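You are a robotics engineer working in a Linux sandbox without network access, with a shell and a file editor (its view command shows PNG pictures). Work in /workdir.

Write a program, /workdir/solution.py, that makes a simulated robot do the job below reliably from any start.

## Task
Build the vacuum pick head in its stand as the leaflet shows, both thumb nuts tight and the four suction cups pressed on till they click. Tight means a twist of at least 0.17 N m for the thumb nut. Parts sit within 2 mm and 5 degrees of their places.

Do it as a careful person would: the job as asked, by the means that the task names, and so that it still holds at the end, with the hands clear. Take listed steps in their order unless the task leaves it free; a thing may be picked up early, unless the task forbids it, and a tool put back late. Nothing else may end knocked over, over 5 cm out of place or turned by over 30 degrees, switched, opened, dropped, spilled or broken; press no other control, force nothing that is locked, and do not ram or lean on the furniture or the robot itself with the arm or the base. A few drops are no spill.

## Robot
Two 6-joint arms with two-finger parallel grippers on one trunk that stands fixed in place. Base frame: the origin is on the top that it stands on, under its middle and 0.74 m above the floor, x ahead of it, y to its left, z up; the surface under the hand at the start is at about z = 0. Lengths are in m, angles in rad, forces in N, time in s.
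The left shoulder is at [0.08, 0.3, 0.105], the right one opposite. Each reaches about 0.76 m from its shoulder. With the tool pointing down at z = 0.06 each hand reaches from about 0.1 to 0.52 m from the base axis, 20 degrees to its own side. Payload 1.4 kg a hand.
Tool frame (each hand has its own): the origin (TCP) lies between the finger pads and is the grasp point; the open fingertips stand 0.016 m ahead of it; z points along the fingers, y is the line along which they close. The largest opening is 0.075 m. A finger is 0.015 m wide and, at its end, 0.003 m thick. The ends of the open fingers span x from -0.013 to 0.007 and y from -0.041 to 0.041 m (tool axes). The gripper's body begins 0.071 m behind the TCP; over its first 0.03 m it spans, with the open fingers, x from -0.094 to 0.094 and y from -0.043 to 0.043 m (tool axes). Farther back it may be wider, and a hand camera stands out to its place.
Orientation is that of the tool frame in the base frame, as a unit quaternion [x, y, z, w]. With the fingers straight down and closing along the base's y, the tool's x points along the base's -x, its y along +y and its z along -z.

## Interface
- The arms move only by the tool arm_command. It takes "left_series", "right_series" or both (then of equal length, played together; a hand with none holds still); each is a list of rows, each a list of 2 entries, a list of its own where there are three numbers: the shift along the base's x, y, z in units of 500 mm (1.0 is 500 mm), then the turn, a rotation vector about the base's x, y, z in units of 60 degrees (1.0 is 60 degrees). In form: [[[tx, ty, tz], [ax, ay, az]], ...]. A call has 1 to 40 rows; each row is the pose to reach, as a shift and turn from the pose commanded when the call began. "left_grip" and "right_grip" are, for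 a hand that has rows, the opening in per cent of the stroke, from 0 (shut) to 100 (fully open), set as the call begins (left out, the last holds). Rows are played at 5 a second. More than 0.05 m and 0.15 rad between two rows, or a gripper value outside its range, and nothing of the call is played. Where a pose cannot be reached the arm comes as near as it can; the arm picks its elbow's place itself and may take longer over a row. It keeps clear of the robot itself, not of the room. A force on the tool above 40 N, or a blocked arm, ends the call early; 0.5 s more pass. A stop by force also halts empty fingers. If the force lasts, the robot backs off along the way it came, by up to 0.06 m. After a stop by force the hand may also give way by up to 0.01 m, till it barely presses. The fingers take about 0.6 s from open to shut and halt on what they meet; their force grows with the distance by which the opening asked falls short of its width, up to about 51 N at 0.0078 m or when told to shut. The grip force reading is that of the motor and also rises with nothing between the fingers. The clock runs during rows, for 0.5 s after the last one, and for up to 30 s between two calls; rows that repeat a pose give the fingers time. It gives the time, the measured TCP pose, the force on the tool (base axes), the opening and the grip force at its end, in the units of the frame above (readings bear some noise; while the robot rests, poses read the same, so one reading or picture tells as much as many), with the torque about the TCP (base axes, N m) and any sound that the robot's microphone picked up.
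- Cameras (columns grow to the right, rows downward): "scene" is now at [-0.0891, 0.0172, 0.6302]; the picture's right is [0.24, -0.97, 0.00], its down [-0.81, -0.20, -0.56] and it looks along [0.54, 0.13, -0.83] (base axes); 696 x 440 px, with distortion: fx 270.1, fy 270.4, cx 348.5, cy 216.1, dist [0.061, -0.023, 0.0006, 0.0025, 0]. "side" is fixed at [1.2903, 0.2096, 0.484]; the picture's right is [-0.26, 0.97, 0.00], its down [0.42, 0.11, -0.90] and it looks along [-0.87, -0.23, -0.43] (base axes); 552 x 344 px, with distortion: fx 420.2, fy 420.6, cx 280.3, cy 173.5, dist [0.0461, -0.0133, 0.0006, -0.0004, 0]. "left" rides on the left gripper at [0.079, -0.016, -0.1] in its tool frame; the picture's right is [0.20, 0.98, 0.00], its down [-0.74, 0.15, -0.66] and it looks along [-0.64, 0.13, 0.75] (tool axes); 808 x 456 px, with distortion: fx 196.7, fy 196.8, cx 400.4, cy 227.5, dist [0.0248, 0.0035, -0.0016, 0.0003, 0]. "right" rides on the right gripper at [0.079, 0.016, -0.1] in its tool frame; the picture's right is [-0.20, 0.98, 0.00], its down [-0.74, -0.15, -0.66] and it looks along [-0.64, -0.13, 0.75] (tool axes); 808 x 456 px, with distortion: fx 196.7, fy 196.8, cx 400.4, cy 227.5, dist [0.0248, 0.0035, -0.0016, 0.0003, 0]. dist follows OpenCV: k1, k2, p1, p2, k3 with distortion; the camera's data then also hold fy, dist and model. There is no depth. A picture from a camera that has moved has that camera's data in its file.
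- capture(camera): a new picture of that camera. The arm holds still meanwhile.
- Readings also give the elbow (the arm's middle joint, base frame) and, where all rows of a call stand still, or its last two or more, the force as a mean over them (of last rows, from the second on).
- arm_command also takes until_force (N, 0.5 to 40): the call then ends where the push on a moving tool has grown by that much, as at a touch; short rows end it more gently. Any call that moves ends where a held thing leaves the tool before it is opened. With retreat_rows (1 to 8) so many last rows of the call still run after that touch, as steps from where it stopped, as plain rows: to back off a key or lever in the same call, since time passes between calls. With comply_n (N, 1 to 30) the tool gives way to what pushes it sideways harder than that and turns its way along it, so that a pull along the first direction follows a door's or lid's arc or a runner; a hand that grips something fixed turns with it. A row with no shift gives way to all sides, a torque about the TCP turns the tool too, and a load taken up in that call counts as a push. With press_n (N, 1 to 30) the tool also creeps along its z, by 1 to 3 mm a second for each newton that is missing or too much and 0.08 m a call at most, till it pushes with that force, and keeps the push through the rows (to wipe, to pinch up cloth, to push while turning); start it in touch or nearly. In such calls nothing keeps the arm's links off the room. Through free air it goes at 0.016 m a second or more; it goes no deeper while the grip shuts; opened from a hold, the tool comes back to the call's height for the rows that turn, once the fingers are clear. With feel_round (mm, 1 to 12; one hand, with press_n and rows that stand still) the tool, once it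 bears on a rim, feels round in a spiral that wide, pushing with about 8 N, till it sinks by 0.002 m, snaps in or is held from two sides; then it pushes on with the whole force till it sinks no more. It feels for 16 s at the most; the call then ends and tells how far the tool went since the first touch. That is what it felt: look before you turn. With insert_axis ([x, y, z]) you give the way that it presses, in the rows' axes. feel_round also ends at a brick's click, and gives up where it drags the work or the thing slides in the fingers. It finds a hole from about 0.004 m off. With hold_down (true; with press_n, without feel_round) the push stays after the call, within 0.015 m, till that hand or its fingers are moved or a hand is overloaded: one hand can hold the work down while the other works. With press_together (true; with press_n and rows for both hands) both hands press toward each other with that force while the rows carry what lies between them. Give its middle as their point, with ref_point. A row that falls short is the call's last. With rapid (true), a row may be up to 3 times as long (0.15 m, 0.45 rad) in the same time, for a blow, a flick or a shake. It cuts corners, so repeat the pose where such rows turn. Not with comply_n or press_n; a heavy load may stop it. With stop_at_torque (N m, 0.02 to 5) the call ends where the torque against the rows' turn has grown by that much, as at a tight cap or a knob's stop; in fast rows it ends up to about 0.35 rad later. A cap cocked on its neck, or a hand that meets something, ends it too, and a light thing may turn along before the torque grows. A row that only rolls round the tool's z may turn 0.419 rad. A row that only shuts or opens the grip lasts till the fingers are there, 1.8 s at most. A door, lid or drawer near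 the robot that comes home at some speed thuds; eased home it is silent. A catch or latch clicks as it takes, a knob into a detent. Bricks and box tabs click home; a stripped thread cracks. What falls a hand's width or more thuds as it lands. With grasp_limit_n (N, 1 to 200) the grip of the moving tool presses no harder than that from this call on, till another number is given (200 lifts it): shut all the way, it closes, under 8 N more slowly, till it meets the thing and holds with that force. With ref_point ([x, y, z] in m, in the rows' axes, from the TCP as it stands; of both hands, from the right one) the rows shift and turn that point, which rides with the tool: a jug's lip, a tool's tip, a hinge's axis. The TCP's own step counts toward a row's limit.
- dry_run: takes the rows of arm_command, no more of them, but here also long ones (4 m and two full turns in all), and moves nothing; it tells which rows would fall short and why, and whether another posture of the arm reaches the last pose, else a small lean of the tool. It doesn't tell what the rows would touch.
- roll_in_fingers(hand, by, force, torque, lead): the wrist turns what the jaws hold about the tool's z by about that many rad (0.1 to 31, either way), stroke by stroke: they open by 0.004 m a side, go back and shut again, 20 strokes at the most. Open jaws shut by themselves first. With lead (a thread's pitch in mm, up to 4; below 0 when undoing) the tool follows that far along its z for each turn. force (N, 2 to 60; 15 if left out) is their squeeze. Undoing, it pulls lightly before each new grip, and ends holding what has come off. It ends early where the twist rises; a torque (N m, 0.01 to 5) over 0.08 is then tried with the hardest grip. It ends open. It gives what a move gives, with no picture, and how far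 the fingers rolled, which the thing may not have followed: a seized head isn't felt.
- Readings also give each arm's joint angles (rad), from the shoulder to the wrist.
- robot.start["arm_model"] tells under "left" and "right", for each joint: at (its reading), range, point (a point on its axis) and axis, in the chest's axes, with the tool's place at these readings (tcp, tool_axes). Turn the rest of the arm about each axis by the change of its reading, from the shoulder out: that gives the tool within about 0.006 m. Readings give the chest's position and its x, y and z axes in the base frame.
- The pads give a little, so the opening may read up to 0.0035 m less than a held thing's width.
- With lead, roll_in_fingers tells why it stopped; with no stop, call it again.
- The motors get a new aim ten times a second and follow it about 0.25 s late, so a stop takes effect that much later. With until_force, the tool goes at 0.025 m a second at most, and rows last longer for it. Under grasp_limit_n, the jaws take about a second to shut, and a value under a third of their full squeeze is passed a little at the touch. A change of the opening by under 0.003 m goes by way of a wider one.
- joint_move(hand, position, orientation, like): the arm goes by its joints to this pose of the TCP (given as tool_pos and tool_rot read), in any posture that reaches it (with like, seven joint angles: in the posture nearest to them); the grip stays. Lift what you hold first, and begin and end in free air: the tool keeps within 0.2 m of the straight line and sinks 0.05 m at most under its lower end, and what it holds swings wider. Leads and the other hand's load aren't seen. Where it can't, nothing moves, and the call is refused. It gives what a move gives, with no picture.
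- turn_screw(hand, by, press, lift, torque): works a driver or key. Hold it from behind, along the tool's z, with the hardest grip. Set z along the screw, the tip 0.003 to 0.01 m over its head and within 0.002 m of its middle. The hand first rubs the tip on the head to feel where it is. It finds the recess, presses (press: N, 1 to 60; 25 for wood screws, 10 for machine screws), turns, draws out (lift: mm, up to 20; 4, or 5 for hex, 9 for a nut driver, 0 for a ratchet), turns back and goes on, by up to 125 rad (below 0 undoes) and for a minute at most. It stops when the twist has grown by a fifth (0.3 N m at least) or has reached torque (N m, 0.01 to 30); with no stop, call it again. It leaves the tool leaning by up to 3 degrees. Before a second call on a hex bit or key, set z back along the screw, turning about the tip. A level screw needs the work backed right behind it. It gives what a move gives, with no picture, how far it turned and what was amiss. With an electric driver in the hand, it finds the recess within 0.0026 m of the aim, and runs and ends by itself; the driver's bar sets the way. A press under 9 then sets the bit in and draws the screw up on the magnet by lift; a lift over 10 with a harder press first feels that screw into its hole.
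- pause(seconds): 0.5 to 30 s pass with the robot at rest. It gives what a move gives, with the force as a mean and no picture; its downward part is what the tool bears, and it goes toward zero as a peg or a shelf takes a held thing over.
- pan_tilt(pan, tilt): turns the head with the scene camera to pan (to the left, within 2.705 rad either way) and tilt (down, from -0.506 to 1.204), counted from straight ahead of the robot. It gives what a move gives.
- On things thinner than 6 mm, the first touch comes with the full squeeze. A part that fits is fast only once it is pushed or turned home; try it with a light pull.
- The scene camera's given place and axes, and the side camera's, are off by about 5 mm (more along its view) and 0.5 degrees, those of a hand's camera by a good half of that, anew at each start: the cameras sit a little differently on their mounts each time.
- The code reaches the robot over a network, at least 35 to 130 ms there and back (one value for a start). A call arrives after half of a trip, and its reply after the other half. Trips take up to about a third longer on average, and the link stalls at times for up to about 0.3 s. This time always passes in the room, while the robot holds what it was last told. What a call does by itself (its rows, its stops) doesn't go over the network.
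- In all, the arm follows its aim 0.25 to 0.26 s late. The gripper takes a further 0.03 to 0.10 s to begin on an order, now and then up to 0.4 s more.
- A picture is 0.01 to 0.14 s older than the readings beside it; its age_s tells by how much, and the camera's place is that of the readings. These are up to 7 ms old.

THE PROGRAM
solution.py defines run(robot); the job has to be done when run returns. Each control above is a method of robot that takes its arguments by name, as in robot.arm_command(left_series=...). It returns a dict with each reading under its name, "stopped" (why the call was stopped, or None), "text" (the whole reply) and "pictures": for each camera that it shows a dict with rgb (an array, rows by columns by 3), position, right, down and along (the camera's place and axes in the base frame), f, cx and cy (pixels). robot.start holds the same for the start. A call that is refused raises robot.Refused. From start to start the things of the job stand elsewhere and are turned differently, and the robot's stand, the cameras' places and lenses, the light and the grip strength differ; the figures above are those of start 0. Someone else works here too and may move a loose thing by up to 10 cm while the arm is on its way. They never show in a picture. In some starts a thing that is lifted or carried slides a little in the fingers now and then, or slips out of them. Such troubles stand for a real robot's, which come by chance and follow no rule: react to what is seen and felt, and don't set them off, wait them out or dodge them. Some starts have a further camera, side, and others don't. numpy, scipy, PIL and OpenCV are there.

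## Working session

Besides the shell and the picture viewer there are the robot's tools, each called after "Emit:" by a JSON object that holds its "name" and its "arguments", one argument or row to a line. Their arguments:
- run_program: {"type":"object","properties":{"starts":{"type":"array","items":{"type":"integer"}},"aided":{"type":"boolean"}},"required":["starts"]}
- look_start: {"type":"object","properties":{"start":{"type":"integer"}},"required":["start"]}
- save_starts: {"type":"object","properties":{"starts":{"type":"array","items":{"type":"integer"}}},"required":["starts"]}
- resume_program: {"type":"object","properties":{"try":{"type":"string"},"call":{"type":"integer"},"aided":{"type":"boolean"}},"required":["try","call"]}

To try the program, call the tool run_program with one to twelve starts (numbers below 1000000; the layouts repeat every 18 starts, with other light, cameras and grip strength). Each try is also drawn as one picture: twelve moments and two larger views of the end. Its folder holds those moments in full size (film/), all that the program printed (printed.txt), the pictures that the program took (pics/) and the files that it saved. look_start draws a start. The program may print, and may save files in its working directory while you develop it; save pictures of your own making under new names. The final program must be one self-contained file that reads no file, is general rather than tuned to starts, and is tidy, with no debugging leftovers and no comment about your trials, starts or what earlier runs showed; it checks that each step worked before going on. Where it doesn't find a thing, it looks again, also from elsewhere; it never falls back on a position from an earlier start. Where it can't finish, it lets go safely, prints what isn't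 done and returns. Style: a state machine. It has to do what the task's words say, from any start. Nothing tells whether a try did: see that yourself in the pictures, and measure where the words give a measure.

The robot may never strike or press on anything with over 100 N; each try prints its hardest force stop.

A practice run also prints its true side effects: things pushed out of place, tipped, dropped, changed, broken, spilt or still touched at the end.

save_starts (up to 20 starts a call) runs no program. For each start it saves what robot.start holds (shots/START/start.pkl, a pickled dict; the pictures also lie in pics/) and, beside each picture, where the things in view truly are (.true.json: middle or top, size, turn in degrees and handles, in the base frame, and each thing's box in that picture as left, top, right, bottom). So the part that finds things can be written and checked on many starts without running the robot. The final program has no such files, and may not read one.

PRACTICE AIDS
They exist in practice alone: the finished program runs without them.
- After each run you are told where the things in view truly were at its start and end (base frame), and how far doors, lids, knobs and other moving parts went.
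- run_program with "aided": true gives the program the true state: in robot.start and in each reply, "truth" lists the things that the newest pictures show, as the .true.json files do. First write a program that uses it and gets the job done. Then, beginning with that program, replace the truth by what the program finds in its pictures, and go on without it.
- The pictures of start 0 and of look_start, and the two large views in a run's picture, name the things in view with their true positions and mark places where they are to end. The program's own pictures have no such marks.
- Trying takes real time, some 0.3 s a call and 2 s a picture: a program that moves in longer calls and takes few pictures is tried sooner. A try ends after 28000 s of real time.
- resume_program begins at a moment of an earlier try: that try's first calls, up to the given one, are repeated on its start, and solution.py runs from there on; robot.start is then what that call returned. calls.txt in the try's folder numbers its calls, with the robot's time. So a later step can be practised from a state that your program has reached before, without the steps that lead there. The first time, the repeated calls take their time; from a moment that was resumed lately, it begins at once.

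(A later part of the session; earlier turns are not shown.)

```bash
cd /workdir/dev; cat p_hand.py p_plan.py
```

```text
# ---------------------------------------------------------------- moving a hand

OFFSET_SPREAD = np.array([0.012, 0.012, 0.012, 0.03, 0.035, 0.06])      # of the motors' zeros
WANDER_SPREAD = np.array([0.0015, 0.0013, 0.0013, 0.004, 0.0025, 0.0025])   # of what changes with the posture
BACKLASH = np.array([0.002, 0, 0, 0, 0.002, 0.0025])
STIFFNESS = np.array([80.0, 80, 80, 10, 10, 10])
FRICTION = np.array([0.0048, 0.0055, 0.003, 0.0085, 0.0117, 0.0107])    # as the lag that overcomes it
LOADED_FRICTION = np.array([0.0017, 0.0017, 0.0018, 0.007, 0.007, 0.007])     # the same, for each N m
SCATTER = np.array([0.002, 0.003, 0.0045, 0.0035, 0.002, 0.002])        # of where a joint comes to rest
WIDEST_LEAD = 0.07          # an arm that rests much farther than this from its aim counts as blocked
JOINT_SETS = [np.flatnonzero(bits) for bits in np.mgrid[(slice(2),) * 6].reshape(6, -1).T[1:]]


class Trouble(Exception):
    """A step that didn't work."""


class Lag:
    """What has been learnt of each soft joint's bias and friction, beyond their usual values."""

    def __init__(self):
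        self.state = np.zeros((6, 2))
        self.cov = np.tile(np.diag([0.003, 0.002]) ** 2, (6, 1, 1))

    def fade(self, keep):
        self.state *= keep
        self.cov = keep ** 2 * self.cov + (1 - keep ** 2) * Lag().cov

    def learn(self, joint, direction, miss):
        row, cov = np.array([1, direction]), self.cov[joint]
        gain = cov @ row / (row @ cov @ row + SCATTER[joint] ** 2)
        self.state[joint] = np.clip(self.state[joint] + gain * np.clip(miss, -0.012, 0.012), (-0.02, -0.006), (0.02, 0.008))
        self.cov[joint] = cov - np.outer(gain, row @ cov)


class Hand:
    """One arm: where it truly is, and moves that make up for its soft joints."""

    def __init__(self, world, side):
        self.world, self.side, belief = world, side, world.belief
        self.foot_slot = belief.add(spread_of(3, 0.1, 2, 0.9))
        self.offset_slot, self.wander_slot = belief.add(OFFSET_SPREAD), belief.add(WANDER_SPREAD)
        self.mount_slot = belief.add(spread_of(2.3, 0.25))
        self.slots = np.r_[self.foot_slot, self.offset_slot, self.wander_slot, self.mount_slot]
        self.nominal_mount = camera_mount(side)
        self.q, self.slack = np.delete(world.reply[side + "_joint angles"], 2), np.zeros(6)
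        self.aim, self.aim_known, self.lag = self.q.copy(), False, Lag()
        self.held, self.weight, self.bound_for, self.shunned = None, 0.0, None, []
        self.read(world.reply)

    # Where it is.

    def read(self, reply):
        self.width, self.force = reply[self.side + "_width"], np.array(reply[self.side + "_contact_force"])
        self.moment = np.array(reply[self.side + "_moment"])
        q = np.delete(reply[self.side + "_joint angles"], 2)
        J = jacobian(self.side, q)[:3]
        miss = reply[self.side + "_tool_pos"] - forward(self.side, q)[:3, 3]
        self.set_joints(q + J.T @ np.linalg.solve(J @ J.T + 0.01 * np.eye(3), miss))

    def read_camera(self, view):
        q = joints_for(self.side, view.told @ inverse(self.nominal_mount), -0.1)
        if q is not None and np.abs(q - self.q).max() < 0.05:
            self.set_joints(q)

    def set_joints(self, q):
        step, belief = np.abs(q - self.q).max(), self.world.belief
        self.slack = np.clip(self.slack - (q - self.q), -BACKLASH, BACKLASH)
        belief.fade(self.wander_slot, np.exp(-step / 0.1), WANDER_SPREAD)
        belief.loosen(self.offset_slot, 0.3 * WANDER_SPREAD * np.sqrt(step))
        self.lag.fade(np.exp(-step / 1.5))
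        self.q = q

    def errors(self, x):
        x = self.world.belief.x if x is None else x
        base = pose(p=base_of(self.side))
        return base @ small_pose(x[self.foot_slot]) @ inverse(base), x[self.offset_slot] + x[self.wander_slot]

    def pose(self, x=None):
        foot, offsets = self.errors(x)
        return foot @ forward(self.side, self.q + self.slack + offsets)

    def pose_at(self, q):
        foot, offsets = self.errors(None)
        return foot @ forward(self.side, q + offsets)

    def joints_to(self, T, margin=0.02):
        """The readings at which the tool truly has this pose, or None."""
        foot, offsets = self.errors(None)
        q = joints_for(self.side, inverse(foot) @ T, margin - 0.1)
        if q is None or (q - offsets < LOW + margin).any() or (q - offsets > HIGH - margin).any() or q[2] < 0.3 + 2 * margin:
            return None
        return q - offsets

    def mount(self, x=None):
        return self.nominal_mount @ small_pose((self.world.belief.x if x is None else x)[self.mount_slot])

    def camera(self):
        return self.pose() @ self.mount()

    def calibrate(self, view):
        """Finds how the camera sits on the gripper from the outline of the open fingers."""
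        belief = self.world.belief
        fit = Fit(view, [gripper_shape(self.width)], lambda x: [inverse(self.mount(x))], belief.x, belief.cov,
                  active=self.mount_slot)
        if fit.support()[0] > 0.7:
            belief.x, belief.cov = fit.x, fit.cov
        return fit.support()[0] > 0.7

    def slopes(self, point, q=None):
        """How a point of the tool shifts, and the tool turns, with each joint."""
        q = (self.q if q is None else q) + self.errors(None)[1]
        J, lever = jacobian(self.side, q), forward(self.side, q)[:3, :3] @ point
        return np.vstack([J[:3] + np.cross(J[3:].T, lever).T, J[3:]])

    def miss(self, T, points):
        """How far these points of the tool are from where they would be at pose T."""
        return apply(self.pose(), points) - apply(T, points)

    # How it moves.

    def leads(self, q, effort=None):
        """How far each aim must lead its joint to bear the load and give an effort, and to overcome friction."""
        torques = np.zeros(6) if effort is None else effort.copy()
        if self.weight:
            torques += self.weight * self.slopes(self.held.pose_on_parent()[:3, 3], q)[2]
        friction = FRICTION + LOADED_FRICTION * np.abs(torques + own_torques(self.side, q))
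        return torques / STIFFNESS + self.lag.state[:, 0], friction + self.lag.state[:, 1]

    def take_command(self):
        """Makes the pose that the arm is commanded to known exactly."""
        T = forward(self.side, self.aim)
        with suppress(self.world.robot.Refused):
            self.world.call("joint_move", hand=self.side, position=T[:3, 3].tolist(),
                            orientation=Rotation.from_matrix(T[:3, :3]).as_quat().tolist(), like=np.insert(self.aim, 2, 0).tolist())
            self.aim_known = True

    def rows(self, aims):
        start = forward(self.side, self.aim)
        steps = [difference(forward(self.side, aim), start) for aim in aims]
        return [[(s[:3] / 0.5).tolist(), (s[3:] / (60 * DEG)).tolist()] for s in steps]

    def send(self, aims, width=None, **options):
        """Plays these aims of the joints as rows; says whether they were played without the stop that was asked for."""
        fine, last = [], self.aim
        for aim in aims:
            aim = np.clip(aim, LOW + 0.005, HIGH - 0.005)
            aim[2] = max(aim[2], 0.27)
            step = difference(forward(self.side, aim), forward(self.side, last))
            count = int(max(norm(step[:3]) / 0.042, norm(step[3:]) / 0.14)) + 1
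            fine += list(np.linspace(last, aim, count + 1)[1:])
            last = aim
        if width is not None:
            options[self.side + "_grip"] = float(np.clip(100 * width / STROKE, 0, 100))
        for first in range(0, len(fine), 40):
            options[self.side + "_series"] = self.rows(fine[first:first + 40])
            reply = self.world.call("arm_command", **options)
            self.aim = fine[first:first + 40][-1]
            if reply["stopped"] or "out of reach" in reply["text"]:
                self.aim, self.aim_known = self.q + self.leads(self.q)[0], False
                if "torque grew" in reply["text"]:
                    return False
                raise Trouble(reply["stopped"] or "the arm can't get there")
        return True

    def follow(self, path, hold=2, learn=True, effort=None, **options):
        """Leads the joints along a path of readings, each aim ahead of its joint by the friction."""
        start, last, aims = self.q, self.q + self.slack, []
        bias, friction = self.leads(self.q, effort)
        direction = np.clip((self.aim - self.q - bias) / friction, -0.8, 0.8)
        travel, slack = np.zeros(6), self.slack
        for q in path:
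            step = q - last
            direction = np.clip(direction + step / 0.0005, -1, 1)
            travel = np.where(step * travel >= 0, travel + step, step)
            slack = np.clip(slack - step, -BACKLASH, BACKLASH)
            bias, friction = self.leads(q, effort)
            aims.append(q - slack + bias + friction * direction)
            last = q
        rests = aims[-1:] * hold
        if norm(difference(forward(self.side, aims[-1]), forward(self.side, last))[:3]) > WIDEST_LEAD:
            rests = [aims[-1], aims[-1] - 1.3 * friction * direction * (direction * bias > 0)]
        if not self.send(aims + rests, **options):
            return False
        for j in np.flatnonzero(np.abs(travel) > 0.0015) if learn else ():
            side = np.sign(travel[j])
            miss = aims[-1][j] - self.q[j] - bias[j] - friction[j] * side
            if (self.q[j] - start[j]) * side > 0.005 or miss * side > 0:
                self.lag.learn(j, side, miss)
        return True

    def line(self, T, speed=0.04):
        """Readings along the straight way to a true pose."""
        start = self.pose()
        way = difference(T, start)
        count = int(max(norm(way[:3]) / (0.2 * speed), norm(way[3:]) / 0.1)) + 1
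        path = [self.joints_to(pose(rot_of(t * way[3:]) @ start[:3, :3], start[:3, 3] + t * way[:3]), 0.0)
                for t in np.linspace(0, 1, count + 1)[1:]]
        if any(q is None for q in path):
            raise Trouble("a pose is out of reach")
        return path

    def move(self, T, speed=0.04, **options):
        return self.follow(self.line(T, speed), **options)

    def rise(self, height):
        """Goes up by this height, straight or else a little backwards."""
        start = self.pose()
        goals = [shifted(start, height * (UP - slant * start[:3, 2] * (1, 1, 0))) for slant in (0, 0.2, 0.5, 1)]
        self.move(next((T for T in goals if self.joints_to(T) is not None), goals[0]))

    def nudge(self, T, points, height=0.4, lever=0.04, **options):
        """A short move towards pose T by just those joints that bring these points of the tool nearest to their places.

        An error in height counts by the given share, and one in angle as if at the lever's end."""
        weights = np.tile([1, 1, height], len(points)) / np.sqrt(len(points))
        slopes = [self.slopes(point) for point in points]
        A = np.vstack([weights[:, None] * np.vstack([J[:3] for J in slopes]), lever * slopes[0][3:]])
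        wanted = np.r_[-weights * self.miss(T, points).ravel(), lever * difference(T, self.pose())[3:]]
        scatter, options_left = ((A * SCATTER) ** 2).sum(0), []
        for joints in JOINT_SETS:
            step = np.zeros(6)
            step[joints] = np.linalg.solve(A[:, joints].T @ A[:, joints] + 0.0003 * np.eye(len(joints)), A[:, joints].T @ wanted)
            options_left.append((norm(A @ step - wanted) ** 2 + 0.6 * scatter[joints].sum(), step))
        step = min(options_left, key=lambda option: option[0])[1]
        return self.follow([self.q + self.slack + step], hold=1, **options)

    def off(self, T, points, height=0.4):
        return np.linalg.norm(self.miss(T, points) * (1, 1, height), axis=1).max()

    def settle(self, T, points, tolerance, tries=5, height=0.4):
        """Moves in free air till these points of the tool are within the tolerance of their places at pose T."""
        for _ in range(tries):
            if self.off(T, points, height) < tolerance:
                return True
            self.nudge(T, points, height)
        return self.off(T, points, height) < tolerance

    def relax(self):
        """Takes away whatever effort the arm makes."""
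        self.follow([self.q + self.slack], hold=0, learn=False)

    def grip(self, width, force=200, rows=4):
        self.send([self.aim] * rows, width, grasp_limit_n=force)

# ---------------------------------------------------------------- clearances and ways

PARKED = {"left": np.array([-1.75, 0, 1.5, 1.3, np.pi / 2, 0]), "right": np.array([0, -0.7, 2.0, 1.3, np.pi / 2, 0])}
LOOKOUTS = [np.array([yaw, -0.25, 1.45, 1.45, np.pi / 2, 0]) for yaw in (0.1, 0.9)]
WALL_BEHIND_STAND = 0.515


class Room:
    """What one hand has to keep clear of, with the other arm where it is or else parked."""

    def __init__(self, hand, but=(), parked=False):
        world = hand.world
        self.hand, other = hand, world.other(hand)
        self.solids = world.solids(but)
        self.fixed = np.vstack([MAST_BALLS, *arm_balls(other.side, PARKED[other.side] if parked else other.q, other.width)])
        self.foot, self.offsets = hand.errors(None)
        self.wall = None
        if world.one("leaflet") and world.one("stand"):
            stand = world.one("stand").pose()
            back = stand[:3, 1] * np.sign(stand[:3, 1] @ (world.one("leaflet").pose() - stand)[:3, 3])
            self.wall = np.r_[back, 1], back @ stand[:3, 3] + WALL_BEHIND_STAND

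    def gaps_to_things(self, balls):
        gaps = balls[:, 2] - balls[:, 3]
        if self.wall:
            gaps = np.minimum(gaps, self.wall[1] - balls @ self.wall[0])
        for shape, back, size in self.solids:
            own = moved_balls(back, balls)
            near = np.linalg.norm(own[:, :3], axis=1) - own[:, 3] < size + 0.05
            if near.any():
                gaps[near] = np.minimum(gaps[near], shape.gaps(own[near]) - (0.025 if size > 0.2 else 0))
        return gaps

    def gaps(self, q, width, load=None):
        """At these readings, the clearance of the fingertips and of the rest from the things, and that from the robot itself."""
        upper, fore, gripper = (moved_balls(self.foot, b) for b in arm_balls(self.hand.side, q + self.offsets, width))
        if load is not None:
            gripper = np.vstack([gripper, moved_balls(self.hand.pose_at(q), load)])
        moving = np.vstack([gripper, fore, upper[5:]])
        gaps = self.gaps_to_things(moving)
        own = min(gap_between(gripper, upper), gap_between(moving, self.fixed))
        return np.array([gaps[:FINGERTIP_BALLS].min(), gaps[FINGERTIP_BALLS:].min(), own])

    def risk(self, q, width):
        """A cost for how narrow things are at these readings, and for postures like those that have failed."""
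        tips, rest, own = self.gaps(q, width)
        if min(tips, rest) < 0.0005 or own < 0.012:
            return np.inf
        failed = sum(2 * np.exp(-(norm(q - other) / 0.35) ** 2) for other in self.hand.shunned)
        return 0.002 / (tips + 0.001) + 0.008 / (rest + 0.003) + 4 * np.exp(-own / 0.015) + failed

    def way(self, start, goal, width, load=None):
        """Readings to pass on the way between two postures, or None."""
        ends = np.array([self.gaps(q, width, load) - 0.002 for q in (start, goal)])
        points = np.array([self.hand.pose_at(q)[:3, 3] for q in (start, goal)])
        rng = np.random.default_rng(1)

        def free(a, b, wanted):
            count = int(np.abs((b - a) * (1, 1, 1, 0.5, 0.4, 0.3)).max() / 0.02) + 2
            for q in rng.permutation(np.linspace(a, b, count)):
                away = np.maximum(np.linalg.norm(self.hand.pose_at(q)[:3, 3] - points, axis=1) - 0.01, 0)
                needed = np.minimum(wanted, (ends + np.outer(away, (0.25, 0.25, 0.1))).min(0))
                if (self.gaps(q, width, load) < needed).any():
                    return False
            return True

        def raised(q, angle):
            return np.clip(q + angle * np.array([0, -1, 0, 0.3, 0, 0]), LOW + 0.05, HIGH - 0.05)

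        def lifted(q, height):
            above = self.hand.joints_to(shifted(self.hand.pose_at(q), height * UP), 0.03)
            return raised(q, 2.5 * height) if above is None else above

        routes = [[]] + [[up(start, a * size), up(goal, a * size)] for a in (1, 2, 4) for up, size in ((lifted, 0.03), (raised, 0.13))]
        for _ in range(100):
            middle = raised(start + rng.uniform(0, 1, 6) * (goal - start) + rng.normal(0, 0.25, 6), rng.uniform(0.1, 0.8))
            routes.append([lifted(start, rng.uniform(0, 0.1)), middle, lifted(goal, rng.uniform(0, 0.1))])
        for wanted in ((0.025, 0.025, 0.05), (0.012, 0.012, 0.03)):
            for route in routes:
                stops = [start, *route, goal]
                if all(free(a, b, wanted) for a, b in zip(stops, stops[1:])):
                    return stops[1:]
        return None


def travel(hand, goal, width=None, pace=0.11):
    """Takes the hand, with what it holds, to these readings by a free way."""
    if goal is None:
        raise Trouble("a pose is out of reach")
    if not hand.aim_known:
        hand.take_command()
    hand.bound_for = goal
    load = None if hand.held is None else moved_balls(hand.held.pose_on_parent(), hand.held.balls())
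    stops = Room(hand).way(hand.q, goal, max(hand.width, width or 0), load)
    if stops is None:
        raise Trouble("no free way")
    stops = np.array([hand.q, *stops])
    along = np.r_[0, np.cumsum(np.abs(np.diff(stops, axis=0) * (1.3, 1.3, 1.3, 0.9, 0.9, 0.9)).max(1) + 1e-9)]
    share = np.linspace(0, 1, int(1.25 * along[-1] / pace) + 3)[1:]
    eased = share - 0.15 * np.sin(2 * np.pi * share) * (np.abs(share - 0.5) / 0.5) ** 0.5 / 1.6
    path = np.column_stack([np.interp(eased * along[-1], along, column) for column in stops.T])
    hand.follow(list(path), hold=3, width=width)


def fold(hand, goal):
    """Takes the arm straight to a posture that is drawn in and high."""
    hand.follow(list(np.linspace(hand.q, goal, int(np.abs(goal - hand.q).max() / 0.1) + 2)[1:]), hold=3)


def park(hand):
    if np.abs(hand.q - PARKED[hand.side]).max() > 0.2:
        travel(hand, PARKED[hand.side])
```

```bash
cd /workdir/dev; cat p_grasp.py p_world.py
```

```text
# ---------------------------------------------------------------- ways to hold the parts

SPARE_OPENING, NUT_OPENING, STROKE_ANGLE = 0.012, 0.034, 170 * DEG
LEAST_COST, SHIFT_COST = 0.55, 2.5          # of being anywhere, and of shifting a part on its rest
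SLIDE = 30                                  # millimetres that a long part can be drawn along its rest
PITCHES = np.r_[-25:51:5, 53:69:3] * DEG
LIFT = {"bar": 0.04, "plate": 0.03, "stem": 0.036, "cup": 0.025, "nut": 0.025}      # how far a part is raised from its place
HOVER = {"bar": 0.03, "plate": 0.058, "stem": 0.03, "cup": 0.028, "nut": 0.025}     # how high it arrives over its seat


class Grasp:
    """A way to hold a part: where the fingertips pinch it (mm), and how the tool leans and turns on it.

    The pads lie flat on the part unless they are rolled, to pinch it across its diagonal; skewed, they only straddle it."""

    def __init__(self, at, width, pitch, yaw=None, roll=0.0, skew=0.0, cost=0.0):
        self.at, self.width, self.pitch, self.yaw = np.array(at) * MM, width * MM, pitch, yaw
        self.lean, self.square, self.cost = rot_z(skew) @ rot_x(roll) @ tool_axes(0, pitch), not (roll or skew), cost
        self.tip = np.array([1.5 + 5 * np.sin(pitch), 0, 14]) * MM

    def tool(self, part_pose, heading=None):
        """The tool's pose on the part; on a round part it has the heading, in the base frame, that is given."""
        R = rot_z(heading - yaw_of(part_pose) if self.yaw is None else self.yaw) @ self.lean
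        return part_pose @ pose(R, self.at - R @ self.tip)

    def above(self, tool, height, taking=False):
        """The tool's pose so high over the given one; a long part is approached and lifted along a slant."""
        return shifted(tool, height * (UP - 0.4 * tool[:3, 2] * (1, 1, 0) * (taking and self.yaw is not None)))


class Hold(Grasp):
    """A grasp with the part as it truly sits in the fingers."""

    def __init__(self, grasp, part):
        self.__dict__.update(grasp.__dict__, part=part)

    def tool(self, part_pose, heading=None):
        back = inverse(self.part.pose_on_parent())
        turn = 0.0 if heading is None else heading - heading_of(part_pose @ back)
        return part_pose @ pose(rot_z(turn)) @ back


def side_pinch(kind, x, depth, pitch, yaw, roll=0.0, skew=0.0, cost=0.0):
    """A pinch of the bar or the plate, with the fingertips so deep past its middle line."""
    width, height = (36, BAR_HEIGHT) if kind == "bar" else (30, PLATE_HEIGHT)
    at = np.array([x, 0, height / 2]) - depth * (rot_z(yaw) @ rot_x(roll))[:, 2]
    across = (width * np.cos(roll) + height * abs(np.sin(roll))) / np.cos(skew) + 5 * abs(np.tan(skew))
    return Grasp(at, across, pitch, yaw, roll, skew, cost + abs(pitch - 10 * DEG) + abs(x) / 60)


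@lru_cache(None)
def grasps_for(kind):
    """The ways to hold a part, the surest first; held far from its middle, a long part pivots in the fingers."""
    if kind in ROUND:
        height, width = {"stem": (15, 12), "cup": (8.5, 20), "nut": (6, 24)}[kind]
        grasps = [Grasp((0, 0, height), width, pitch, cost=1.5 * abs(pitch - 10 * DEG)) for pitch in PITCHES]
        return sorted(grasps, key=lambda grasp: grasp.cost)
    if kind == "bar":       # place along it, depth, roll and cost
        ways = [(x, depth, 0, (x / 40) ** 4 + (6 - depth) / 6) for x in (0, 15, 25, 32, 40, 48, 55) for depth in (6, 3, 1)]
        ways += [(x, 7, 31, 2.5) for x in (20, 30)]
    else:
        ways = [(x, 1, 0, (x / 55) ** 4) for x in (0, 20, 32, 44, 55, 66, 82, 92)] + [(x, 4, 15, 2) for x in (0, 25, 50)]
    grasps = [side_pinch(kind, x, depth, pitch, yaw, roll * DEG, cost=cost) for along, depth, lean, cost in ways
              for x, roll, yaw, pitch in product({along, -along}, {lean, -lean}, (0, np.pi), PITCHES)]
    return sorted(grasps, key=lambda grasp: grasp.cost)


def strain_of(q):
    """A cost for a posture near the joints' limits, a straight elbow or a bent wrist."""
    return 0.03 / min((q - LOW).min(), (HIGH - q).min()) + 0.4 / (q[2] - 0.24) ** 2 + 0.1 * abs(q[5]) + 0.2 * abs(q[4] - np.pi / 2)


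def headings_at(hand, point, step):
    out = point - base_of(hand.side)
    return np.arctan2(out[1], out[0]) + np.arange(-120, 121, step) * DEG


class Station:
    """A place where a hand takes or leaves a part, with the poses that the part may have there."""

    def __init__(self, hand, part, poses, taking):
        self.hand, self.part, self.poses, self.taking = hand, part, poses, taking
        self.room, self.lift = Room(hand, but=[part], parked=True), (LIFT if taking else HOVER)[part.kind]

    def options(self, grasp):
        """The postures in reach with this grasp, the most comfortable first."""
        options = []
        for part_pose, heading in product(self.poses, [None] if grasp.yaw is not None else headings_at(self.hand, self.poses[0][:3, 3], 10)):
            tool = grasp.tool(part_pose, heading)
            low = self.hand.joints_to(tool, 0.04)
            high = None if low is None else self.hand.joints_to(grasp.above(tool, self.lift, self.taking), 0.04)
            if high is not None:
                options.append((max(strain_of(low), strain_of(high)), part_pose, heading, tool, low, high))
        return sorted(options, key=lambda option: option[0])

    def best(self, grasp, limit=np.inf):
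        """The cost, part pose and heading of the best way to be here with this grasp."""
        best, opening = (np.inf, None, None), grasp.width + SPARE_OPENING
        for cost, part_pose, heading, tool, low, high in self.options(grasp):
            if cost + 0.3 > min(best[0], limit):
                break
            gaps = self.part.shape.gaps(moved_balls(inverse(part_pose) @ tool, gripper_balls(self.hand.side, grasp.width + 0.004)))
            body = gaps[2 * len(FINGER_BALLS):].min()
            if body < 0.0005 or gaps.min() < -0.001:
                continue
            cost, risk = cost + 2 * np.exp(-body / 0.012), self.room.risk(low, opening)
            if cost + risk < best[0]:
                best = min(best, (cost + max(risk, self.room.risk(high, opening)), part_pose, heading), key=lambda b: b[0])
        return best


class Carry:
    """The best hand and grasp for taking a part, from where it is or from another pose, to one of some poses."""

    def __init__(self, world, part, goals, start=None, limit=np.inf):
        self.part, self.cost = part, limit
        for hand in world.hands.values():
            source = Station(hand, part, [part.pose() if start is None else start], True)
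            target = Station(hand, part, goals, False)
            for grasp in grasps_for(part.kind):
                if grasp.cost + 2 * LEAST_COST > self.cost:
                    break
                taking, _, heading = source.best(grasp, self.cost - grasp.cost - LEAST_COST)
                cost = grasp.cost + taking
                cost += target.best(grasp, self.cost - cost)[0] if cost + LEAST_COST < self.cost else np.inf
                if cost < self.cost:
                    self.cost, self.hand, self.grasp, self.heading = cost, hand, grasp, heading

    def tool(self, height=0.0):
        """The tool's pose for taking the part, or so high over it."""
        return self.grasp.above(self.grasp.tool(self.part.pose(), self.heading), height, True)


class Shift(Carry):
    """The best way to make a long part easy to carry: to turn it on its rest by one end and to draw it nearer."""

    def __init__(self, world, part, goals, limit):
        self.part, self.cost, self.heading, rest = part, limit, None, part.parent.pose()
        near = -np.sign(part.pose()[:3, 0] @ part.pose()[:3, 3])
        places, depth = ((60, 78, 92), 3) if part.kind == "bar" else ((55, 92), 1)
        for turn in np.array([0, -10, 10, -20, 20]) * DEG:
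            turned = pose(rot_z(turn)) @ part.local
            drawn = turned @ place(near * SLIDE, 0)
            after = Carry(world, part, goals, rest @ drawn, self.cost).cost + SHIFT_COST + abs(turn)
            for hand in world.hands.values() if after < self.cost else ():
                first, *later = (Station(hand, part, [T], True) for T in (part.pose(), rest @ turned, rest @ drawn))
                for x, yaw, pitch in product(near * np.array(places), (0, np.pi), PITCHES):
                    pinch = side_pinch(part.kind, x, depth, pitch, yaw)
                    cost = after + 0.2 * sum(station.best(pinch)[0] for station in later)
                    for skew in np.sign(turn) * np.array([0, 12, 24, 36]) * DEG if cost < self.cost else ():
                        grasp = side_pinch(part.kind, x, depth, pitch, yaw, skew=skew)
                        total = cost + abs(skew) + 0.4 * first.best(grasp)[0]
                        if total < self.cost:
                            self.cost, self.hand, self.grasp, self.pinch = total, hand, grasp, pinch
                            self.turned, self.drawn = turned, drawn


class Strokes:
    """The best hand, lean and range of headings for turning a nut on its stud."""

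    def __init__(self, world, nut, seat):
        self.nut, self.worth = nut, 0.0
        for hand, pitch in product(world.hands.values(), np.r_[0:56:5] * DEG):
            grasp = Grasp((0, 0, min(7 + 6 * pitch, 11.5)), 24, pitch)
            room, run, ease = Room(hand, but=[nut], parked=True), [], np.cos(pitch)
            for heading in headings_at(hand, seat[:3, 3], 5) if STROKE_ANGLE * ease > 1.2 * self.worth else ():
                q = hand.joints_to(grasp.tool(seat, heading), 0.05)
                cost = np.inf if q is None or q[2] < 0.72 else strain_of(q) + room.risk(q, NUT_OPENING)
                run = (run + [(heading, cost)])[-round(STROKE_ANGLE / (5 * DEG)) - 1:] if cost < 4 else []
                worth = (run[-1][0] - run[0][0]) * ease / (1 + 0.2 * np.mean([c for _, c in run])) if len(run) > 3 else 0
                if worth > self.worth:
                    self.worth, self.hand, self.grasp, self.first, self.last = worth, hand, grasp, run[-1][0], run[0][0]
                    self.easiest = min(run[3:], key=lambda item: item[1])[0]
        if not self.worth:
            raise Trouble("no hand can turn the nut")

    def tool(self, heading, height=0.0):
        return shifted(self.grasp.tool(self.nut.pose(), heading), height * UP)

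    def heading(self):
        return self.easiest + wrap(heading_of(self.hand.pose()) - self.easiest)

    def path(self, end, lead=0.0):
        """Readings for a swing round the nut to this heading, with the fingers following a thread of this lead."""
        start = self.heading()
        headings = np.linspace(start, end, int(abs(end - start) / 0.125) + 2)[1:]
        path = [self.hand.joints_to(self.tool(h, lead * (h - start) / (2 * np.pi)), 0.0) for h in headings]
        if any(q is None for q in path):
            raise Trouble("a stroke is out of reach")
        return path

# ---------------------------------------------------------------- what is believed about the world

def spread_of(shift, turn, height=None, tilt=None):
    """Standard deviations of a pose's six errors, from millimetres and degrees."""
    height, tilt = shift if height is None else height, turn if tilt is None else tilt
    return np.array([shift * MM, shift * MM, height * MM, tilt * DEG, tilt * DEG, turn * DEG])


class Belief:
    """Mean and covariance of all the small errors: those of the arms, the cameras and the things' places."""

    def __init__(self):
        self.x, self.cov = np.zeros(0), np.zeros((0, 0))

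    def add(self, spread):
        slot = len(self.x) + np.arange(len(spread))
        self.x, self.cov = np.pad(self.x, (0, len(spread))), np.pad(self.cov, (0, len(spread)))
        self.loosen(slot, spread)
        return slot

    def loosen(self, slot, spread):
        self.cov[slot, slot] += np.square(spread)

    def tie(self, slot, source, slopes):
        """Adds to these errors what is still unknown of the source's errors, by the given slopes."""
        self.cov[slot, :] += slopes @ self.cov[source, :]
        self.cov[:, slot] += self.cov[:, source] @ slopes.T

    def fade(self, slot, keep, spread):
        """Keeps only this share of what is known of these errors, whose usual size is the spread."""
        self.x[slot] *= keep
        self.cov[slot, :] *= keep
        self.cov[:, slot] *= keep
        self.loosen(slot, np.sqrt(1 - keep ** 2) * np.asarray(spread))


class Thing:
    """A thing that stands on the table (no parent), lies on another thing or is held by a hand."""

    def __init__(self, belief, kind, parent, local, spread):
        self.belief, self.kind, self.slot = belief, kind, belief.add(np.zeros(6))
        self.put(parent, local, spread)

    @property
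    def shape(self):
        return SHAPES[self.kind]

    def put(self, parent, local, spread):
        self.parent, self.local = parent, local
        self.belief.fade(self.slot, 0, spread)

    def pose_on_parent(self, x=None):
        return self.local @ small_pose((self.belief.x if x is None else x)[self.slot])

    def pose(self, x=None):
        local = self.pose_on_parent(x)
        return local if self.parent is None else self.parent.pose(x) @ local

    def doubt(self, amount):
        """Allows for the thing having shifted by about so many millimetres, in the ways that are open to it."""
        if isinstance(self.parent, Hand):
            pads = inverse(self.pose_on_parent()) @ pose(p=(2 * MM, 0, 6 * MM))
            ways = np.block([[pads[:3, :3], np.cross(pads[:3, 3], pads[:3, :3].T).T], [np.zeros((3, 3)), pads[:3, :3]]])
            ways = ways * amount * np.r_[np.array([1, 0.2, 1]) * MM, np.array([0.4, PIVOTS[self.kind], 0.4]) * DEG]
            self.belief.cov[np.ix_(self.slot, self.slot)] += ways @ ways.T
        else:
            self.belief.loosen(self.slot, amount * spread_of(1, 0.5 * (self.kind not in ROUND), 0, 0))

    def doubt_widely(self, amount):
        """The same for what it lies on, and for a long part also on its rest."""
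        self.root().doubt(amount)
        if isinstance(self.parent, Thing) and self.parent.kind.endswith("rest"):
            self.doubt(amount / 2)

    def root(self):
        return self.parent.root() if isinstance(self.parent, Thing) else self

    def balls(self):
        """Balls that fill the thing, in its own frame."""
        balls = [(x, y, z, r) for x, y, z0, z1, r in self.shape.cylinders for z in np.linspace(min(z0 + r, z1), max(z1 - r, z0), 3)]
        for lo, hi in self.shape.boxes:
            r = min(hi - lo) / 2
            balls += [(x, y, lo[2] + r, r) for x in np.linspace(lo[0] + r, hi[0] - r, 12) for y in (lo[1] + r, hi[1] - r)]
        return np.array(balls)


class World:
    """The things and the hands, and what the pictures tell about their places."""

    def __init__(self, robot):
        self.robot, self.belief, self.things = robot, Belief(), []
        self.reply, self.heard = robot.start, ""
        self.head_slot = self.belief.add(spread_of(5, 0.5, 8))
        self.hands = {side: Hand(self, side) for side in SIDE}

    def all(self, kind):
        return [thing for thing in self.things if thing.kind == kind]

    def one(self, kind):
        return next(iter(self.all(kind)), None)

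    def add(self, kind, parent, local, spread):
        self.things.append(Thing(self.belief, kind, parent, local, spread))
        return self.things[-1]

    def loads(self, thing):
        return [load for load in self.things if load.parent is thing]

    def other(self, hand):
        return self.hands["left" if hand.side == "right" else "right"]

    def call(self, name, **arguments):
        self.reply = getattr(self.robot, name)(**arguments)
        self.heard += str(self.reply.get("heard") or "")
        for hand in self.hands.values():
            hand.read(self.reply)
        return self.reply

    def view(self, camera):
        return View(self.robot.capture(camera=camera)["pictures"][camera])

    def hide_robot(self, view, camera, but=None):
        for hand in self.hands.values():
            balls = arm_balls(hand.side, hand.q, hand.width)
            view.hide_balls(moved_balls(inverse(camera), balls[0] if hand is but else np.vstack(balls)))
        view.hide_balls(moved_balls(inverse(camera), MAST_BALLS))

    def hand_view(self, hand):
        view = self.view(hand.side)
        hand.read_camera(view)
        self.hide_robot(view, hand.camera(), but=hand)
        return view

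    def overview(self, hand=None):
        """A new picture of the table, by the head's camera or a hand's."""
        if hand is None:
            view = self.view("scene")
            self.hide_robot(view, view.told)
            return Overview(view, lambda x: view.told @ small_pose(x[self.head_slot]), self.head_slot, self.belief.x)
        view = self.hand_view(hand)
        view.hide_balls(moved_balls(inverse(hand.mount()), gripper_balls(hand.side, hand.width)))
        return Overview(view, lambda x: hand.pose(x) @ hand.mount(x), hand.slots, self.belief.x)

    def look(self, hand, *things, doubt=4):
        """Takes a picture with the hand's camera, corrects the belief by it and says whether it shows the first thing.

        Where the outline of one of the things is found only in part, it is sought farther off too."""
        view, belief, cov = self.hand_view(hand), self.belief, self.belief.cov
        sight = Sight(self, hand, view)
        for thing in things if doubt else ():
            if sight.support(thing) < 0.8:
                narrow, belief.cov = belief.cov, belief.cov.copy()
                thing.doubt_widely(doubt)
                wider = Sight(self, hand, view)
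                if wider.support(thing) > sight.support(thing) + 0.12 and wider.fit.support()[0] > sight.fit.support()[0] - 0.03:
                    sight = wider
                else:
                    belief.cov = narrow
        self.sight, belief.cov = sight, cov
        shown = sight.support(things[0]) > (0.5 if things[0].kind == "stem" else 0.58)
        if shown and sight.fit.support()[0] > 0.45:
            belief.x, belief.cov = sight.fit.x, sight.fit.cov
        return shown

    def solids(self, but=()):
        """The things that stand still, for working out clearances."""
        return [(thing.shape, inverse(thing.pose()), SIZES.get(thing.kind, 0.15))
                for thing in self.things if thing not in but and not isinstance(thing.parent, Hand)]


class Sight:
    """One picture of a hand's camera, fitted to the things near it."""

    def __init__(self, world, hand, view):
        self.view, belief = view, world.belief
        eye = hand.camera()[:3, 3]
        self.things = [t for t in world.things if norm(t.pose()[:3, 3] - eye) < 0.5 and t.parent is not world.other(hand)]
        shapes = [thing.shape for thing in self.things] + [gripper_shape(hand.width)]
        used = [k for k, thing in enumerate(self.things) if thing.kind != "leaflet"]
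        groups = [world.things.index(thing.root()) for thing in self.things] + [-1]
        slots = [hand.slots]
        for thing in self.things:
            while isinstance(thing, Thing):
                slots.append(thing.slot)
                thing = thing.parent

        def poses_of(x):
            tool = inverse(hand.mount(x))
            known = {hand: tool, None: tool @ inverse(hand.pose(x))}

            def seen(thing):
                if thing not in known:
                    known[thing] = seen(thing.parent) @ thing.pose_on_parent(x)
                return known[thing]
            return [seen(thing) for thing in self.things] + [tool]

        self.fit = Fit(view, shapes, poses_of, belief.x, belief.cov, used, groups, np.unique(np.concatenate(slots)))

    def support(self, thing):
        """The share of this thing's outline that was found."""
        return self.fit.support([k for k, other in enumerate(self.things) if other is thing])[0]
```

Emit:
{"name": "run_program", "arguments": {
  "starts": [0,1,2,3,6,7,9,10,11,13,15,16],
  "aided": true
}}

```text
start 0: the simulator could not run this start; take another

start 1: the simulator could not run this start; take another

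start 2: the simulator could not run this start; take another

start 3: the program did not end by itself; ended at 90 s after 35 calls; force stops 0; side effects: head bar is still touched; picture: runs/024_start3/film.png
truly, at the start (base frame, m): vacuum bar middle [0.654, 0.398, 0.045], turned -149.0 degrees; keeper plate middle [0.521, 0.525, 0.018], turned -113.0 degrees; cup stem middle [0.388, 0.082, 0.036], turned -118.0 degrees; cup stem middle [0.365, 0.038, 0.036], turned -118.0 degrees; cup stem middle [0.341, -0.006, 0.036], turned -118.0 degrees; cup stem middle [0.318, -0.051, 0.036], turned -118.0 degrees; suction cup middle [0.27, 0.085, 0.021], turned -141.0 degrees; suction cup middle [0.231, 0.053, 0.021], turned -141.0 degrees; suction cup middle [0.193, 0.021, 0.021], turned -141.0 degrees; suction cup middle [0.154, -0.01, 0.021], turned -141.0 degrees; thumb nut middle [0.13, 0.152, 0.008], turned -64.0 degrees; thumb nut middle [0.048, 0.134, 0.008], turned -30.0 degrees; plate rest middle [0.521, 0.525, 0.007], turned -113.0 degrees; bar rest middle [0.654, 0.398, 0.017], turned -149.0 degrees; stem block middle [0.353, 0.016, 0.01], turned -118.0 degrees; leaflet middle [0.639, 0.064, 0.133], turned -135.0 degrees
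truly, at the end (base frame, m): vacuum bar middle [0.4, 0.265, 0.056], turned -135.0 degrees; keeper plate middle [0.521, 0.525, 0.018], turned -113.0 degrees; cup stem middle [0.388, 0.082, 0.036], turned -118.0 degrees; cup stem middle [0.365, 0.038, 0.036], turned -118.0 degrees; cup stem middle [0.341, -0.006, 0.036], turned -118.0 degrees; cup stem middle [0.318, -0.051, 0.036], turned -118.0 degrees; suction cup middle [0.27, 0.085, 0.021], turned -141.0 degrees; suction cup middle [0.231, 0.053, 0.021], turned -141.0 degrees; suction cup middle [0.193, 0.021, 0.021], turned -141.0 degrees; suction cup middle [0.154, -0.01, 0.021], turned -141.0 degrees; thumb nut middle [0.13, 0.152, 0.008], turned -64.0 degrees; thumb nut middle [0.048, 0.134, 0.008], turned -30.0 degrees; stem block middle [0.353, 0.016, 0.01], turned -118.0 degrees; peg board middle [0.212, 0.037, 0.008], turned -141.0 degrees; bar rest middle [0.655, 0.398, 0.017], turned -149.0 degrees; plate rest middle [0.521, 0.525, 0.007], turned -113.0 degrees

start 6: the simulator could not run this start; take another

start 7: the program did not end by itself; ended at 247 s after 82 calls; force stops 0; side effects: head bar is still touched; picture: runs/024_start7/film.png
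truly, at the start (base frame, m): vacuum bar middle [0.623, 0.506, 0.045], turned -111.0 degrees; keeper plate middle [0.513, 0.629, 0.018], turned -154.0 degrees; cup stem middle [0.269, 0.042, 0.036], turned -151.0 degrees; cup stem middle [0.225, 0.018, 0.036], turned -151.0 degrees; cup stem middle [0.181, -0.006, 0.036], turned -151.0 degrees; cup stem middle [0.137, -0.03, 0.036], turned -151.0 degrees; suction cup middle [0.19, 0.16, 0.021], turned -138.0 degrees; suction cup middle [0.153, 0.126, 0.021], turned -138.0 degrees; suction cup middle [0.116, 0.093, 0.021], turned -138.0 degrees; suction cup middle [0.079, 0.059, 0.021], turned -138.0 degrees; thumb nut middle [0.094, 0.189, 0.008], turned -72.0 degrees; thumb nut middle [-0.013, 0.222, 0.008], turned -52.0 degrees; leaflet middle [0.453, 0.014, 0.133], turned -135.0 degrees; stem block middle [0.203, 0.006, 0.01], turned -151.0 degrees; bar rest middle [0.623, 0.506, 0.017], turned -111.0 degrees; peg board middle [0.135, 0.109, 0.008], turned -138.0 degrees
truly, at the end (base frame, m): vacuum bar middle [0.329, 0.336, 0.056], turned -135.0 degrees; keeper plate middle [0.513, 0.629, 0.018], turned -154.0 degrees; cup stem middle [0.269, 0.042, 0.036], turned -151.0 degrees; cup stem middle [0.225, 0.018, 0.036], turned -151.0 degrees; cup stem middle [0.181, -0.006, 0.036], turned -151.0 degrees; cup stem middle [0.137, -0.03, 0.036], turned -151.0 degrees; suction cup middle [0.19, 0.16, 0.021], turned -138.0 degrees; suction cup middle [0.153, 0.126, 0.021], turned -138.0 degrees; suction cup middle [0.116, 0.093, 0.021], turned -138.0 degrees; suction cup middle [0.079, 0.059, 0.021], turned -138.0 degrees; thumb nut middle [0.094, 0.189, 0.008], turned -72.0 degrees; thumb nut middle [-0.013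, 0.222, 0.008], turned -52.0 degrees; peg board middle [0.135, 0.109, 0.008], turned -138.0 degrees; leaflet middle [0.453, 0.014, 0.133], turned -135.0 degrees; stem block middle [0.203, 0.006, 0.01], turned -151.0 degrees; bar rest middle [0.623, 0.506, 0.017], turned -111.0 degrees

start 9: the simulator could not run this start; take another

start 10: the simulator could not run this start; take another

start 11: the program ran to its end; ended at 2099 s after 657 calls; force stops 0; side effects: none; picture: runs/024_start11/film.png
truly, at the start (base frame, m): vacuum bar middle [0.739, 0.022, 0.045], turned 144.0 degrees; keeper plate middle [0.694, 0.201, 0.018], turned 148.0 degrees; cup stem middle [0.209, -0.094, 0.036], turned 174.0 degrees; cup stem middle [0.16, -0.089, 0.036], turned 174.0 degrees; cup stem middle [0.11, -0.084, 0.036], turned 174.0 degrees; cup stem middle [0.06, -0.079, 0.036], turned 174.0 degrees; suction cup middle [0.333, -0.004, 0.021], turned 156.0 degrees; suction cup middle [0.288, 0.017, 0.021], turned 156.0 degrees; suction cup middle [0.242, 0.037, 0.021], turned 156.0 degrees; suction cup middle [0.197, 0.058, 0.021], turned 156.0 degrees; thumb nut middle [0.223, 0.239, 0.008], turned -129.0 degrees; thumb nut middle [0.11, 0.071, 0.008], turned -122.0 degrees; leaflet middle [0.528, -0.225, 0.133], turned -177.0 degrees; peg board middle [0.265, 0.027, 0.008], turned 156.0 degrees; plate rest middle [0.694, 0.201, 0.007], turned 148.0 degrees; stem block middle [0.135, -0.086, 0.01], turned 174.0 degrees
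truly, at the end (base frame, m): vacuum bar middle [0.47, 0.109, 0.066], turned -176.0 degrees; keeper plate middle [0.471, 0.091, 0.071], turned -176.0 degrees; cup stem middle [0.519, 0.087, 0.073], turned -152.0 degrees; cup stem middle [0.487, 0.085, 0.073], turned -152.0 degrees; cup stem middle [0.456, 0.083, 0.073], turned -152.0 degrees; cup stem middle [0.424, 0.081, 0.073], turned -143.0 degrees; suction cup middle [0.333, -0.004, 0.021], turned 156.0 degrees; suction cup middle [0.288, 0.017, 0.021], turned 156.0 degrees; suction cup middle [0.242, 0.037, 0.021], turned 156.0 degrees; suction cup middle [0.197, 0.058, 0.021], turned 156.0 degrees; thumb nut middle [0.384, 0.074, 0.075], turned -113.0 degrees; thumb nut middle [0.56, 0.086, 0.075], turned 24.0 degrees; stem block middle [0.135, -0.088, 0.01], turned 175.0 degrees; leaflet middle [0.528, -0.225, 0.133], turned -177.0 degrees; peg board middle [0.265, 0.027, 0.008], turned 156.0 degrees
insert: the stem doesn't go into its seat
approach: the arm can't get there
tighten: the fingers don't hold the part as they should
reach_nut: the nut isn't where it was thought to be
reach_nut: the nut isn't where it was thought to be
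reach_nut: the nut isn't where it was thought to be
reach_nut: the nut isn't where it was thought to be
reach_nut: the nut isn't where it was thought to be
reach_nut: the nut isn't where it was thought to be
withdraw: a pose is out of reach
withdraw: a pose is out of reach
withdraw: a pose is out of reach
Not done: 4 cup to fit, 2 nut to tighten
=== END None #657 t2099 real4897

start 13: the simulator could not run this start; take another

start 15: the program ran to its end; ended at 2033 s after 707 calls; force stops 0; side effects: none; picture: runs/024_start15/film.png
truly, at the start (base frame, m): vacuum bar middle [0.689, 0.465, 0.045], turned -154.0 degrees; keeper plate middle [0.526, 0.577, 0.018], turned -125.0 degrees; cup stem middle [0.43, 0.033, 0.036], turned -155.0 degrees; cup stem middle [0.384, 0.012, 0.036], turned -155.0 degrees; cup stem middle [0.339, -0.009, 0.036], turned -155.0 degrees; cup stem middle [0.294, -0.03, 0.036], turned -155.0 degrees; suction cup middle [0.256, 0.045, 0.021], turned -150.0 degrees; suction cup middle [0.212, 0.02, 0.021], turned -150.0 degrees; suction cup middle [0.169, -0.005, 0.021], turned -150.0 degrees; suction cup middle [0.126, -0.03, 0.021], turned -150.0 degrees; thumb nut middle [0.299, 0.125, 0.008], turned -44.0 degrees; thumb nut middle [0.072, 0.054, 0.008], turned -30.0 degrees; stem block middle [0.362, 0.002, 0.01], turned -155.0 degrees; plate rest middle [0.526, 0.577, 0.007], turned -125.0 degrees; bar rest middle [0.689, 0.465, 0.017], turned -154.0 degrees; peg board middle [0.191, 0.007, 0.008], turned -150.0 degrees
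truly, at the end (base frame, m): vacuum bar middle [0.399, 0.265, 0.056], turned -135.0 degrees; keeper plate middle [0.399, 0.265, 0.075], turned -135.0 degrees; cup stem middle [0.365, 0.232, 0.083], turned -124.0 degrees; cup stem middle [0.388, 0.254, 0.083], turned -114.0 degrees; cup stem middle [0.41, 0.276, 0.083], turned -101.0 degrees; cup stem middle [0.433, 0.299, 0.082], turned -102.0 degrees; suction cup middle [0.365, 0.232, 0.114], turned -62.0 degrees; suction cup middle [0.388, 0.254, 0.114], turned -68.0 degrees; suction cup middle [0.41, 0.276, 0.114], turned -54.0 degrees; suction cup middle [0.433, 0.299, 0.114], turned -82.0 degrees; thumb nut middle [0.337, 0.203, 0.087], turned -73.0 degrees; thumb nut middle [0.462, 0.327, 0.087], turned 26.0 degrees; peg board middle [0.191, 0.008, 0.008], turned -150.0 degrees; stem block middle [0.362, 0.001, 0.01], turned -155.0 degrees
take: the nut isn't where it was thought to be
recover: the nut isn't where it was thought to be
recover: the nut isn't where it was thought to be
insert: the nut doesn't go into its seat
=== END None #707 t2033 real4796

start 16: the simulator could not run this start; take another
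```

```bash
cd /workdir/runs; ls -d 022* 023* 024*; free -m; cat /sys/fs/cgroup/memory.max /sys/fs/cgroup/memory.peak /sys/fs/cgroup/memory.events 2>/dev/null; for d in 024_*; do echo $d; ls $d | wc -l; tail -3 $d/printed.txt; done; df -h /workdir
```

```text
024_start0
024_start1
024_start10
024_start11
024_start13
024_start15
024_start16
024_start2
024_start3
024_start6
024_start7
024_start9
               total        used        free      shared  buff/cache   available
Mem:            3987         383        3569          13         272        3603
Swap:              0           0           0
024_start0
9
024_start1
9
024_start10
9
024_start11
245
withdraw: a pose is out of reach
Not done: 4 cup to fit, 2 nut to tighten
=== END None #657 t2099 real4897
024_start13
30
insert: the hand doesn't come to its place
024_start15
298
recover: the nut isn't where it was thought to be
insert: the nut doesn't go into its seat
=== END None #707 t2033 real4796
024_start16
33
024_start2
22
024_start3
23
024_start6
41
024_start7
36
024_start9
45
Filesystem      Size  Used Avail Use% Mounted on
/dev/vda        252G  2.9G   79G   4% /ls: cannot access '022*': No such file or directory
ls: cannot access '023*': No such file or directory
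```

```bash
cd /workdir/runs; for d in 024_start{0,1,10,13,16,2,3,6,7,9}; do echo "== $d: $(ls $d | tr '\n' ' ' | cut -c1-150)"; grep '===' $d/trace.txt | tail -2; tail -1 $d/trace.txt | cut -c1-200; done; dmesg 2>/dev/null | tail -20; cat 024_start3/printed.txt; tail -5 024_start3/calls.txt
```

```text
== 024_start0: ck0000.pkl ck0008.pkl ck0010.pkl ck0012.pkl ov0012.jpg pics printed.txt solution.py trace.txt 
=== choose #12 t57 real197
=== approach #12 t57 real361
  #13 t61 l n13 p[681.1 22.1 117.9] dq[-5 508 -562 -361 438 253] lag[-2 25 -19 -16 13 14] F[-13 6 -2] w47.8
== 024_start1: ck0000.pkl ck0008.pkl ck0010.pkl ck0012.pkl ov0012.jpg pics printed.txt solution.py trace.txt 
=== choose #12 t57 real218
=== approach #12 t57 real390
  #13 t60 r n12 p[661.3 -45.7 111.9] dq[-182 -65 430 -737 147 29] lag[-5 -35 14 -13 12 11] F[11 6 0] w48.1
== 024_start10: ck0000.pkl ck0008.pkl ck0010.pkl ck0012.pkl ov0012.jpg pics printed.txt solution.py trace.txt 
=== choose #12 t55 real197
=== approach #12 t55 real364
  #13 t59 r n14 p[669.1 -42.7 106.6] dq[-204 -51 412 -730 226 107] lag[-2 -33 6 -13 10 9] F[13 6 1] w47.9
== 024_start13: ck0000.pkl ck0008.pkl ck0009.pkl ck0012.pkl ck0019.pkl ck0023.pkl ck0028.pkl ck0087.pkl ov0012.jpg ov0014.jpg ov0016.jpg ov0019.jpg ov0021.jpg ov0023.
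=== insert #28 t84 real363
=== recover #87 t249 real1146
      miss[3.8 1.9 -1.3] [0.4 -0.5 -0.8]
== 024_start16: ck0000.pkl ck0008.pkl ck0009.pkl ck0011.pkl ck0027.pkl ck0031.pkl ck0035.pkl ck0090.pkl ov0011.jpg ov0013.jpg ov0015.jpg ov0017.jpg ov0022.jpg ov0027.
=== insert #35 t183 real892
=== release #90 t318 real1587
=== release #90 t318 real1587
== 024_start2: ck0000.pkl ck0008.pkl ck0009.pkl ck0011.pkl ck0027.pkl ck0031.pkl ck0035.pkl ov0011.jpg ov0013.jpg ov0015.jpg ov0017.jpg ov0022.jpg ov0027.jpg ov0029.
=== bring #31 t79 real232
=== insert #35 t90 real271
      nudge[-0.7 -0.3 -0.4 -1.2 0.2 -1.5] -> [0.1 0.2 -0.2 0.2 0.1 -0.8] [0.5 0.7 -0.0]
== 024_start3: calls.txt ck0000.pkl ck0008.pkl ck0009.pkl ck0011.pkl ck0017.pkl ck0021.pkl ck0025.pkl film film.png ov0011.jpg ov0013.jpg ov0015.jpg ov0017.jpg ov001
=== bring #21 t65 real201
=== insert #25 t75 real235
   push 4 0.0 [2.5 3.2]
== 024_start6: ck0000.pkl ck0008.pkl ck0010.pkl ck0012.pkl ck0021.pkl ck0025.pkl ck0029.pkl ck0071.pkl ck0076.pkl ck0079.pkl ck0085.pkl ck0089.pkl ov0012.jpg ov0014.
=== take #85 t269 real1174
=== bring #89 t280 real1195
  #90 t289 l n22 p[564.1 59.8 124.4] dq[-735 584 -926 338 15 22] lag[-1 18 -19 -19 5 8] F[-7 3 -3] w10.9
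== 024_start7: calls.txt ck0000.pkl ck0008.pkl ck0009.pkl ck0011.pkl ck0020.pkl ck0024.pkl ck0028.pkl film film.png ov0011.jpg ov0013.jpg ov0015.jpg ov0018.jpg ov002
=== bring #24 t67 real195
=== insert #28 t78 real228
   push 0 0.0 [-0.4  0. ]
== 024_start9: ck0000.pkl ck0008.pkl ck0009.pkl ck0012.pkl ck0021.pkl ck0025.pkl ck0030.pkl ck0049.pkl ck0054.pkl ck0058.pkl ck0064.pkl ck0068.pkl ck0072.pkl ck0089.
=== insert #72 t291 real1112
=== release #89 t329 real1584
=== release #89 t329 real1584
31 83.5 s arm_command
32 84.5 s arm_command
33 85.5 s arm_command
34 86.5 s arm_command
35 90.2 s arm_command
```

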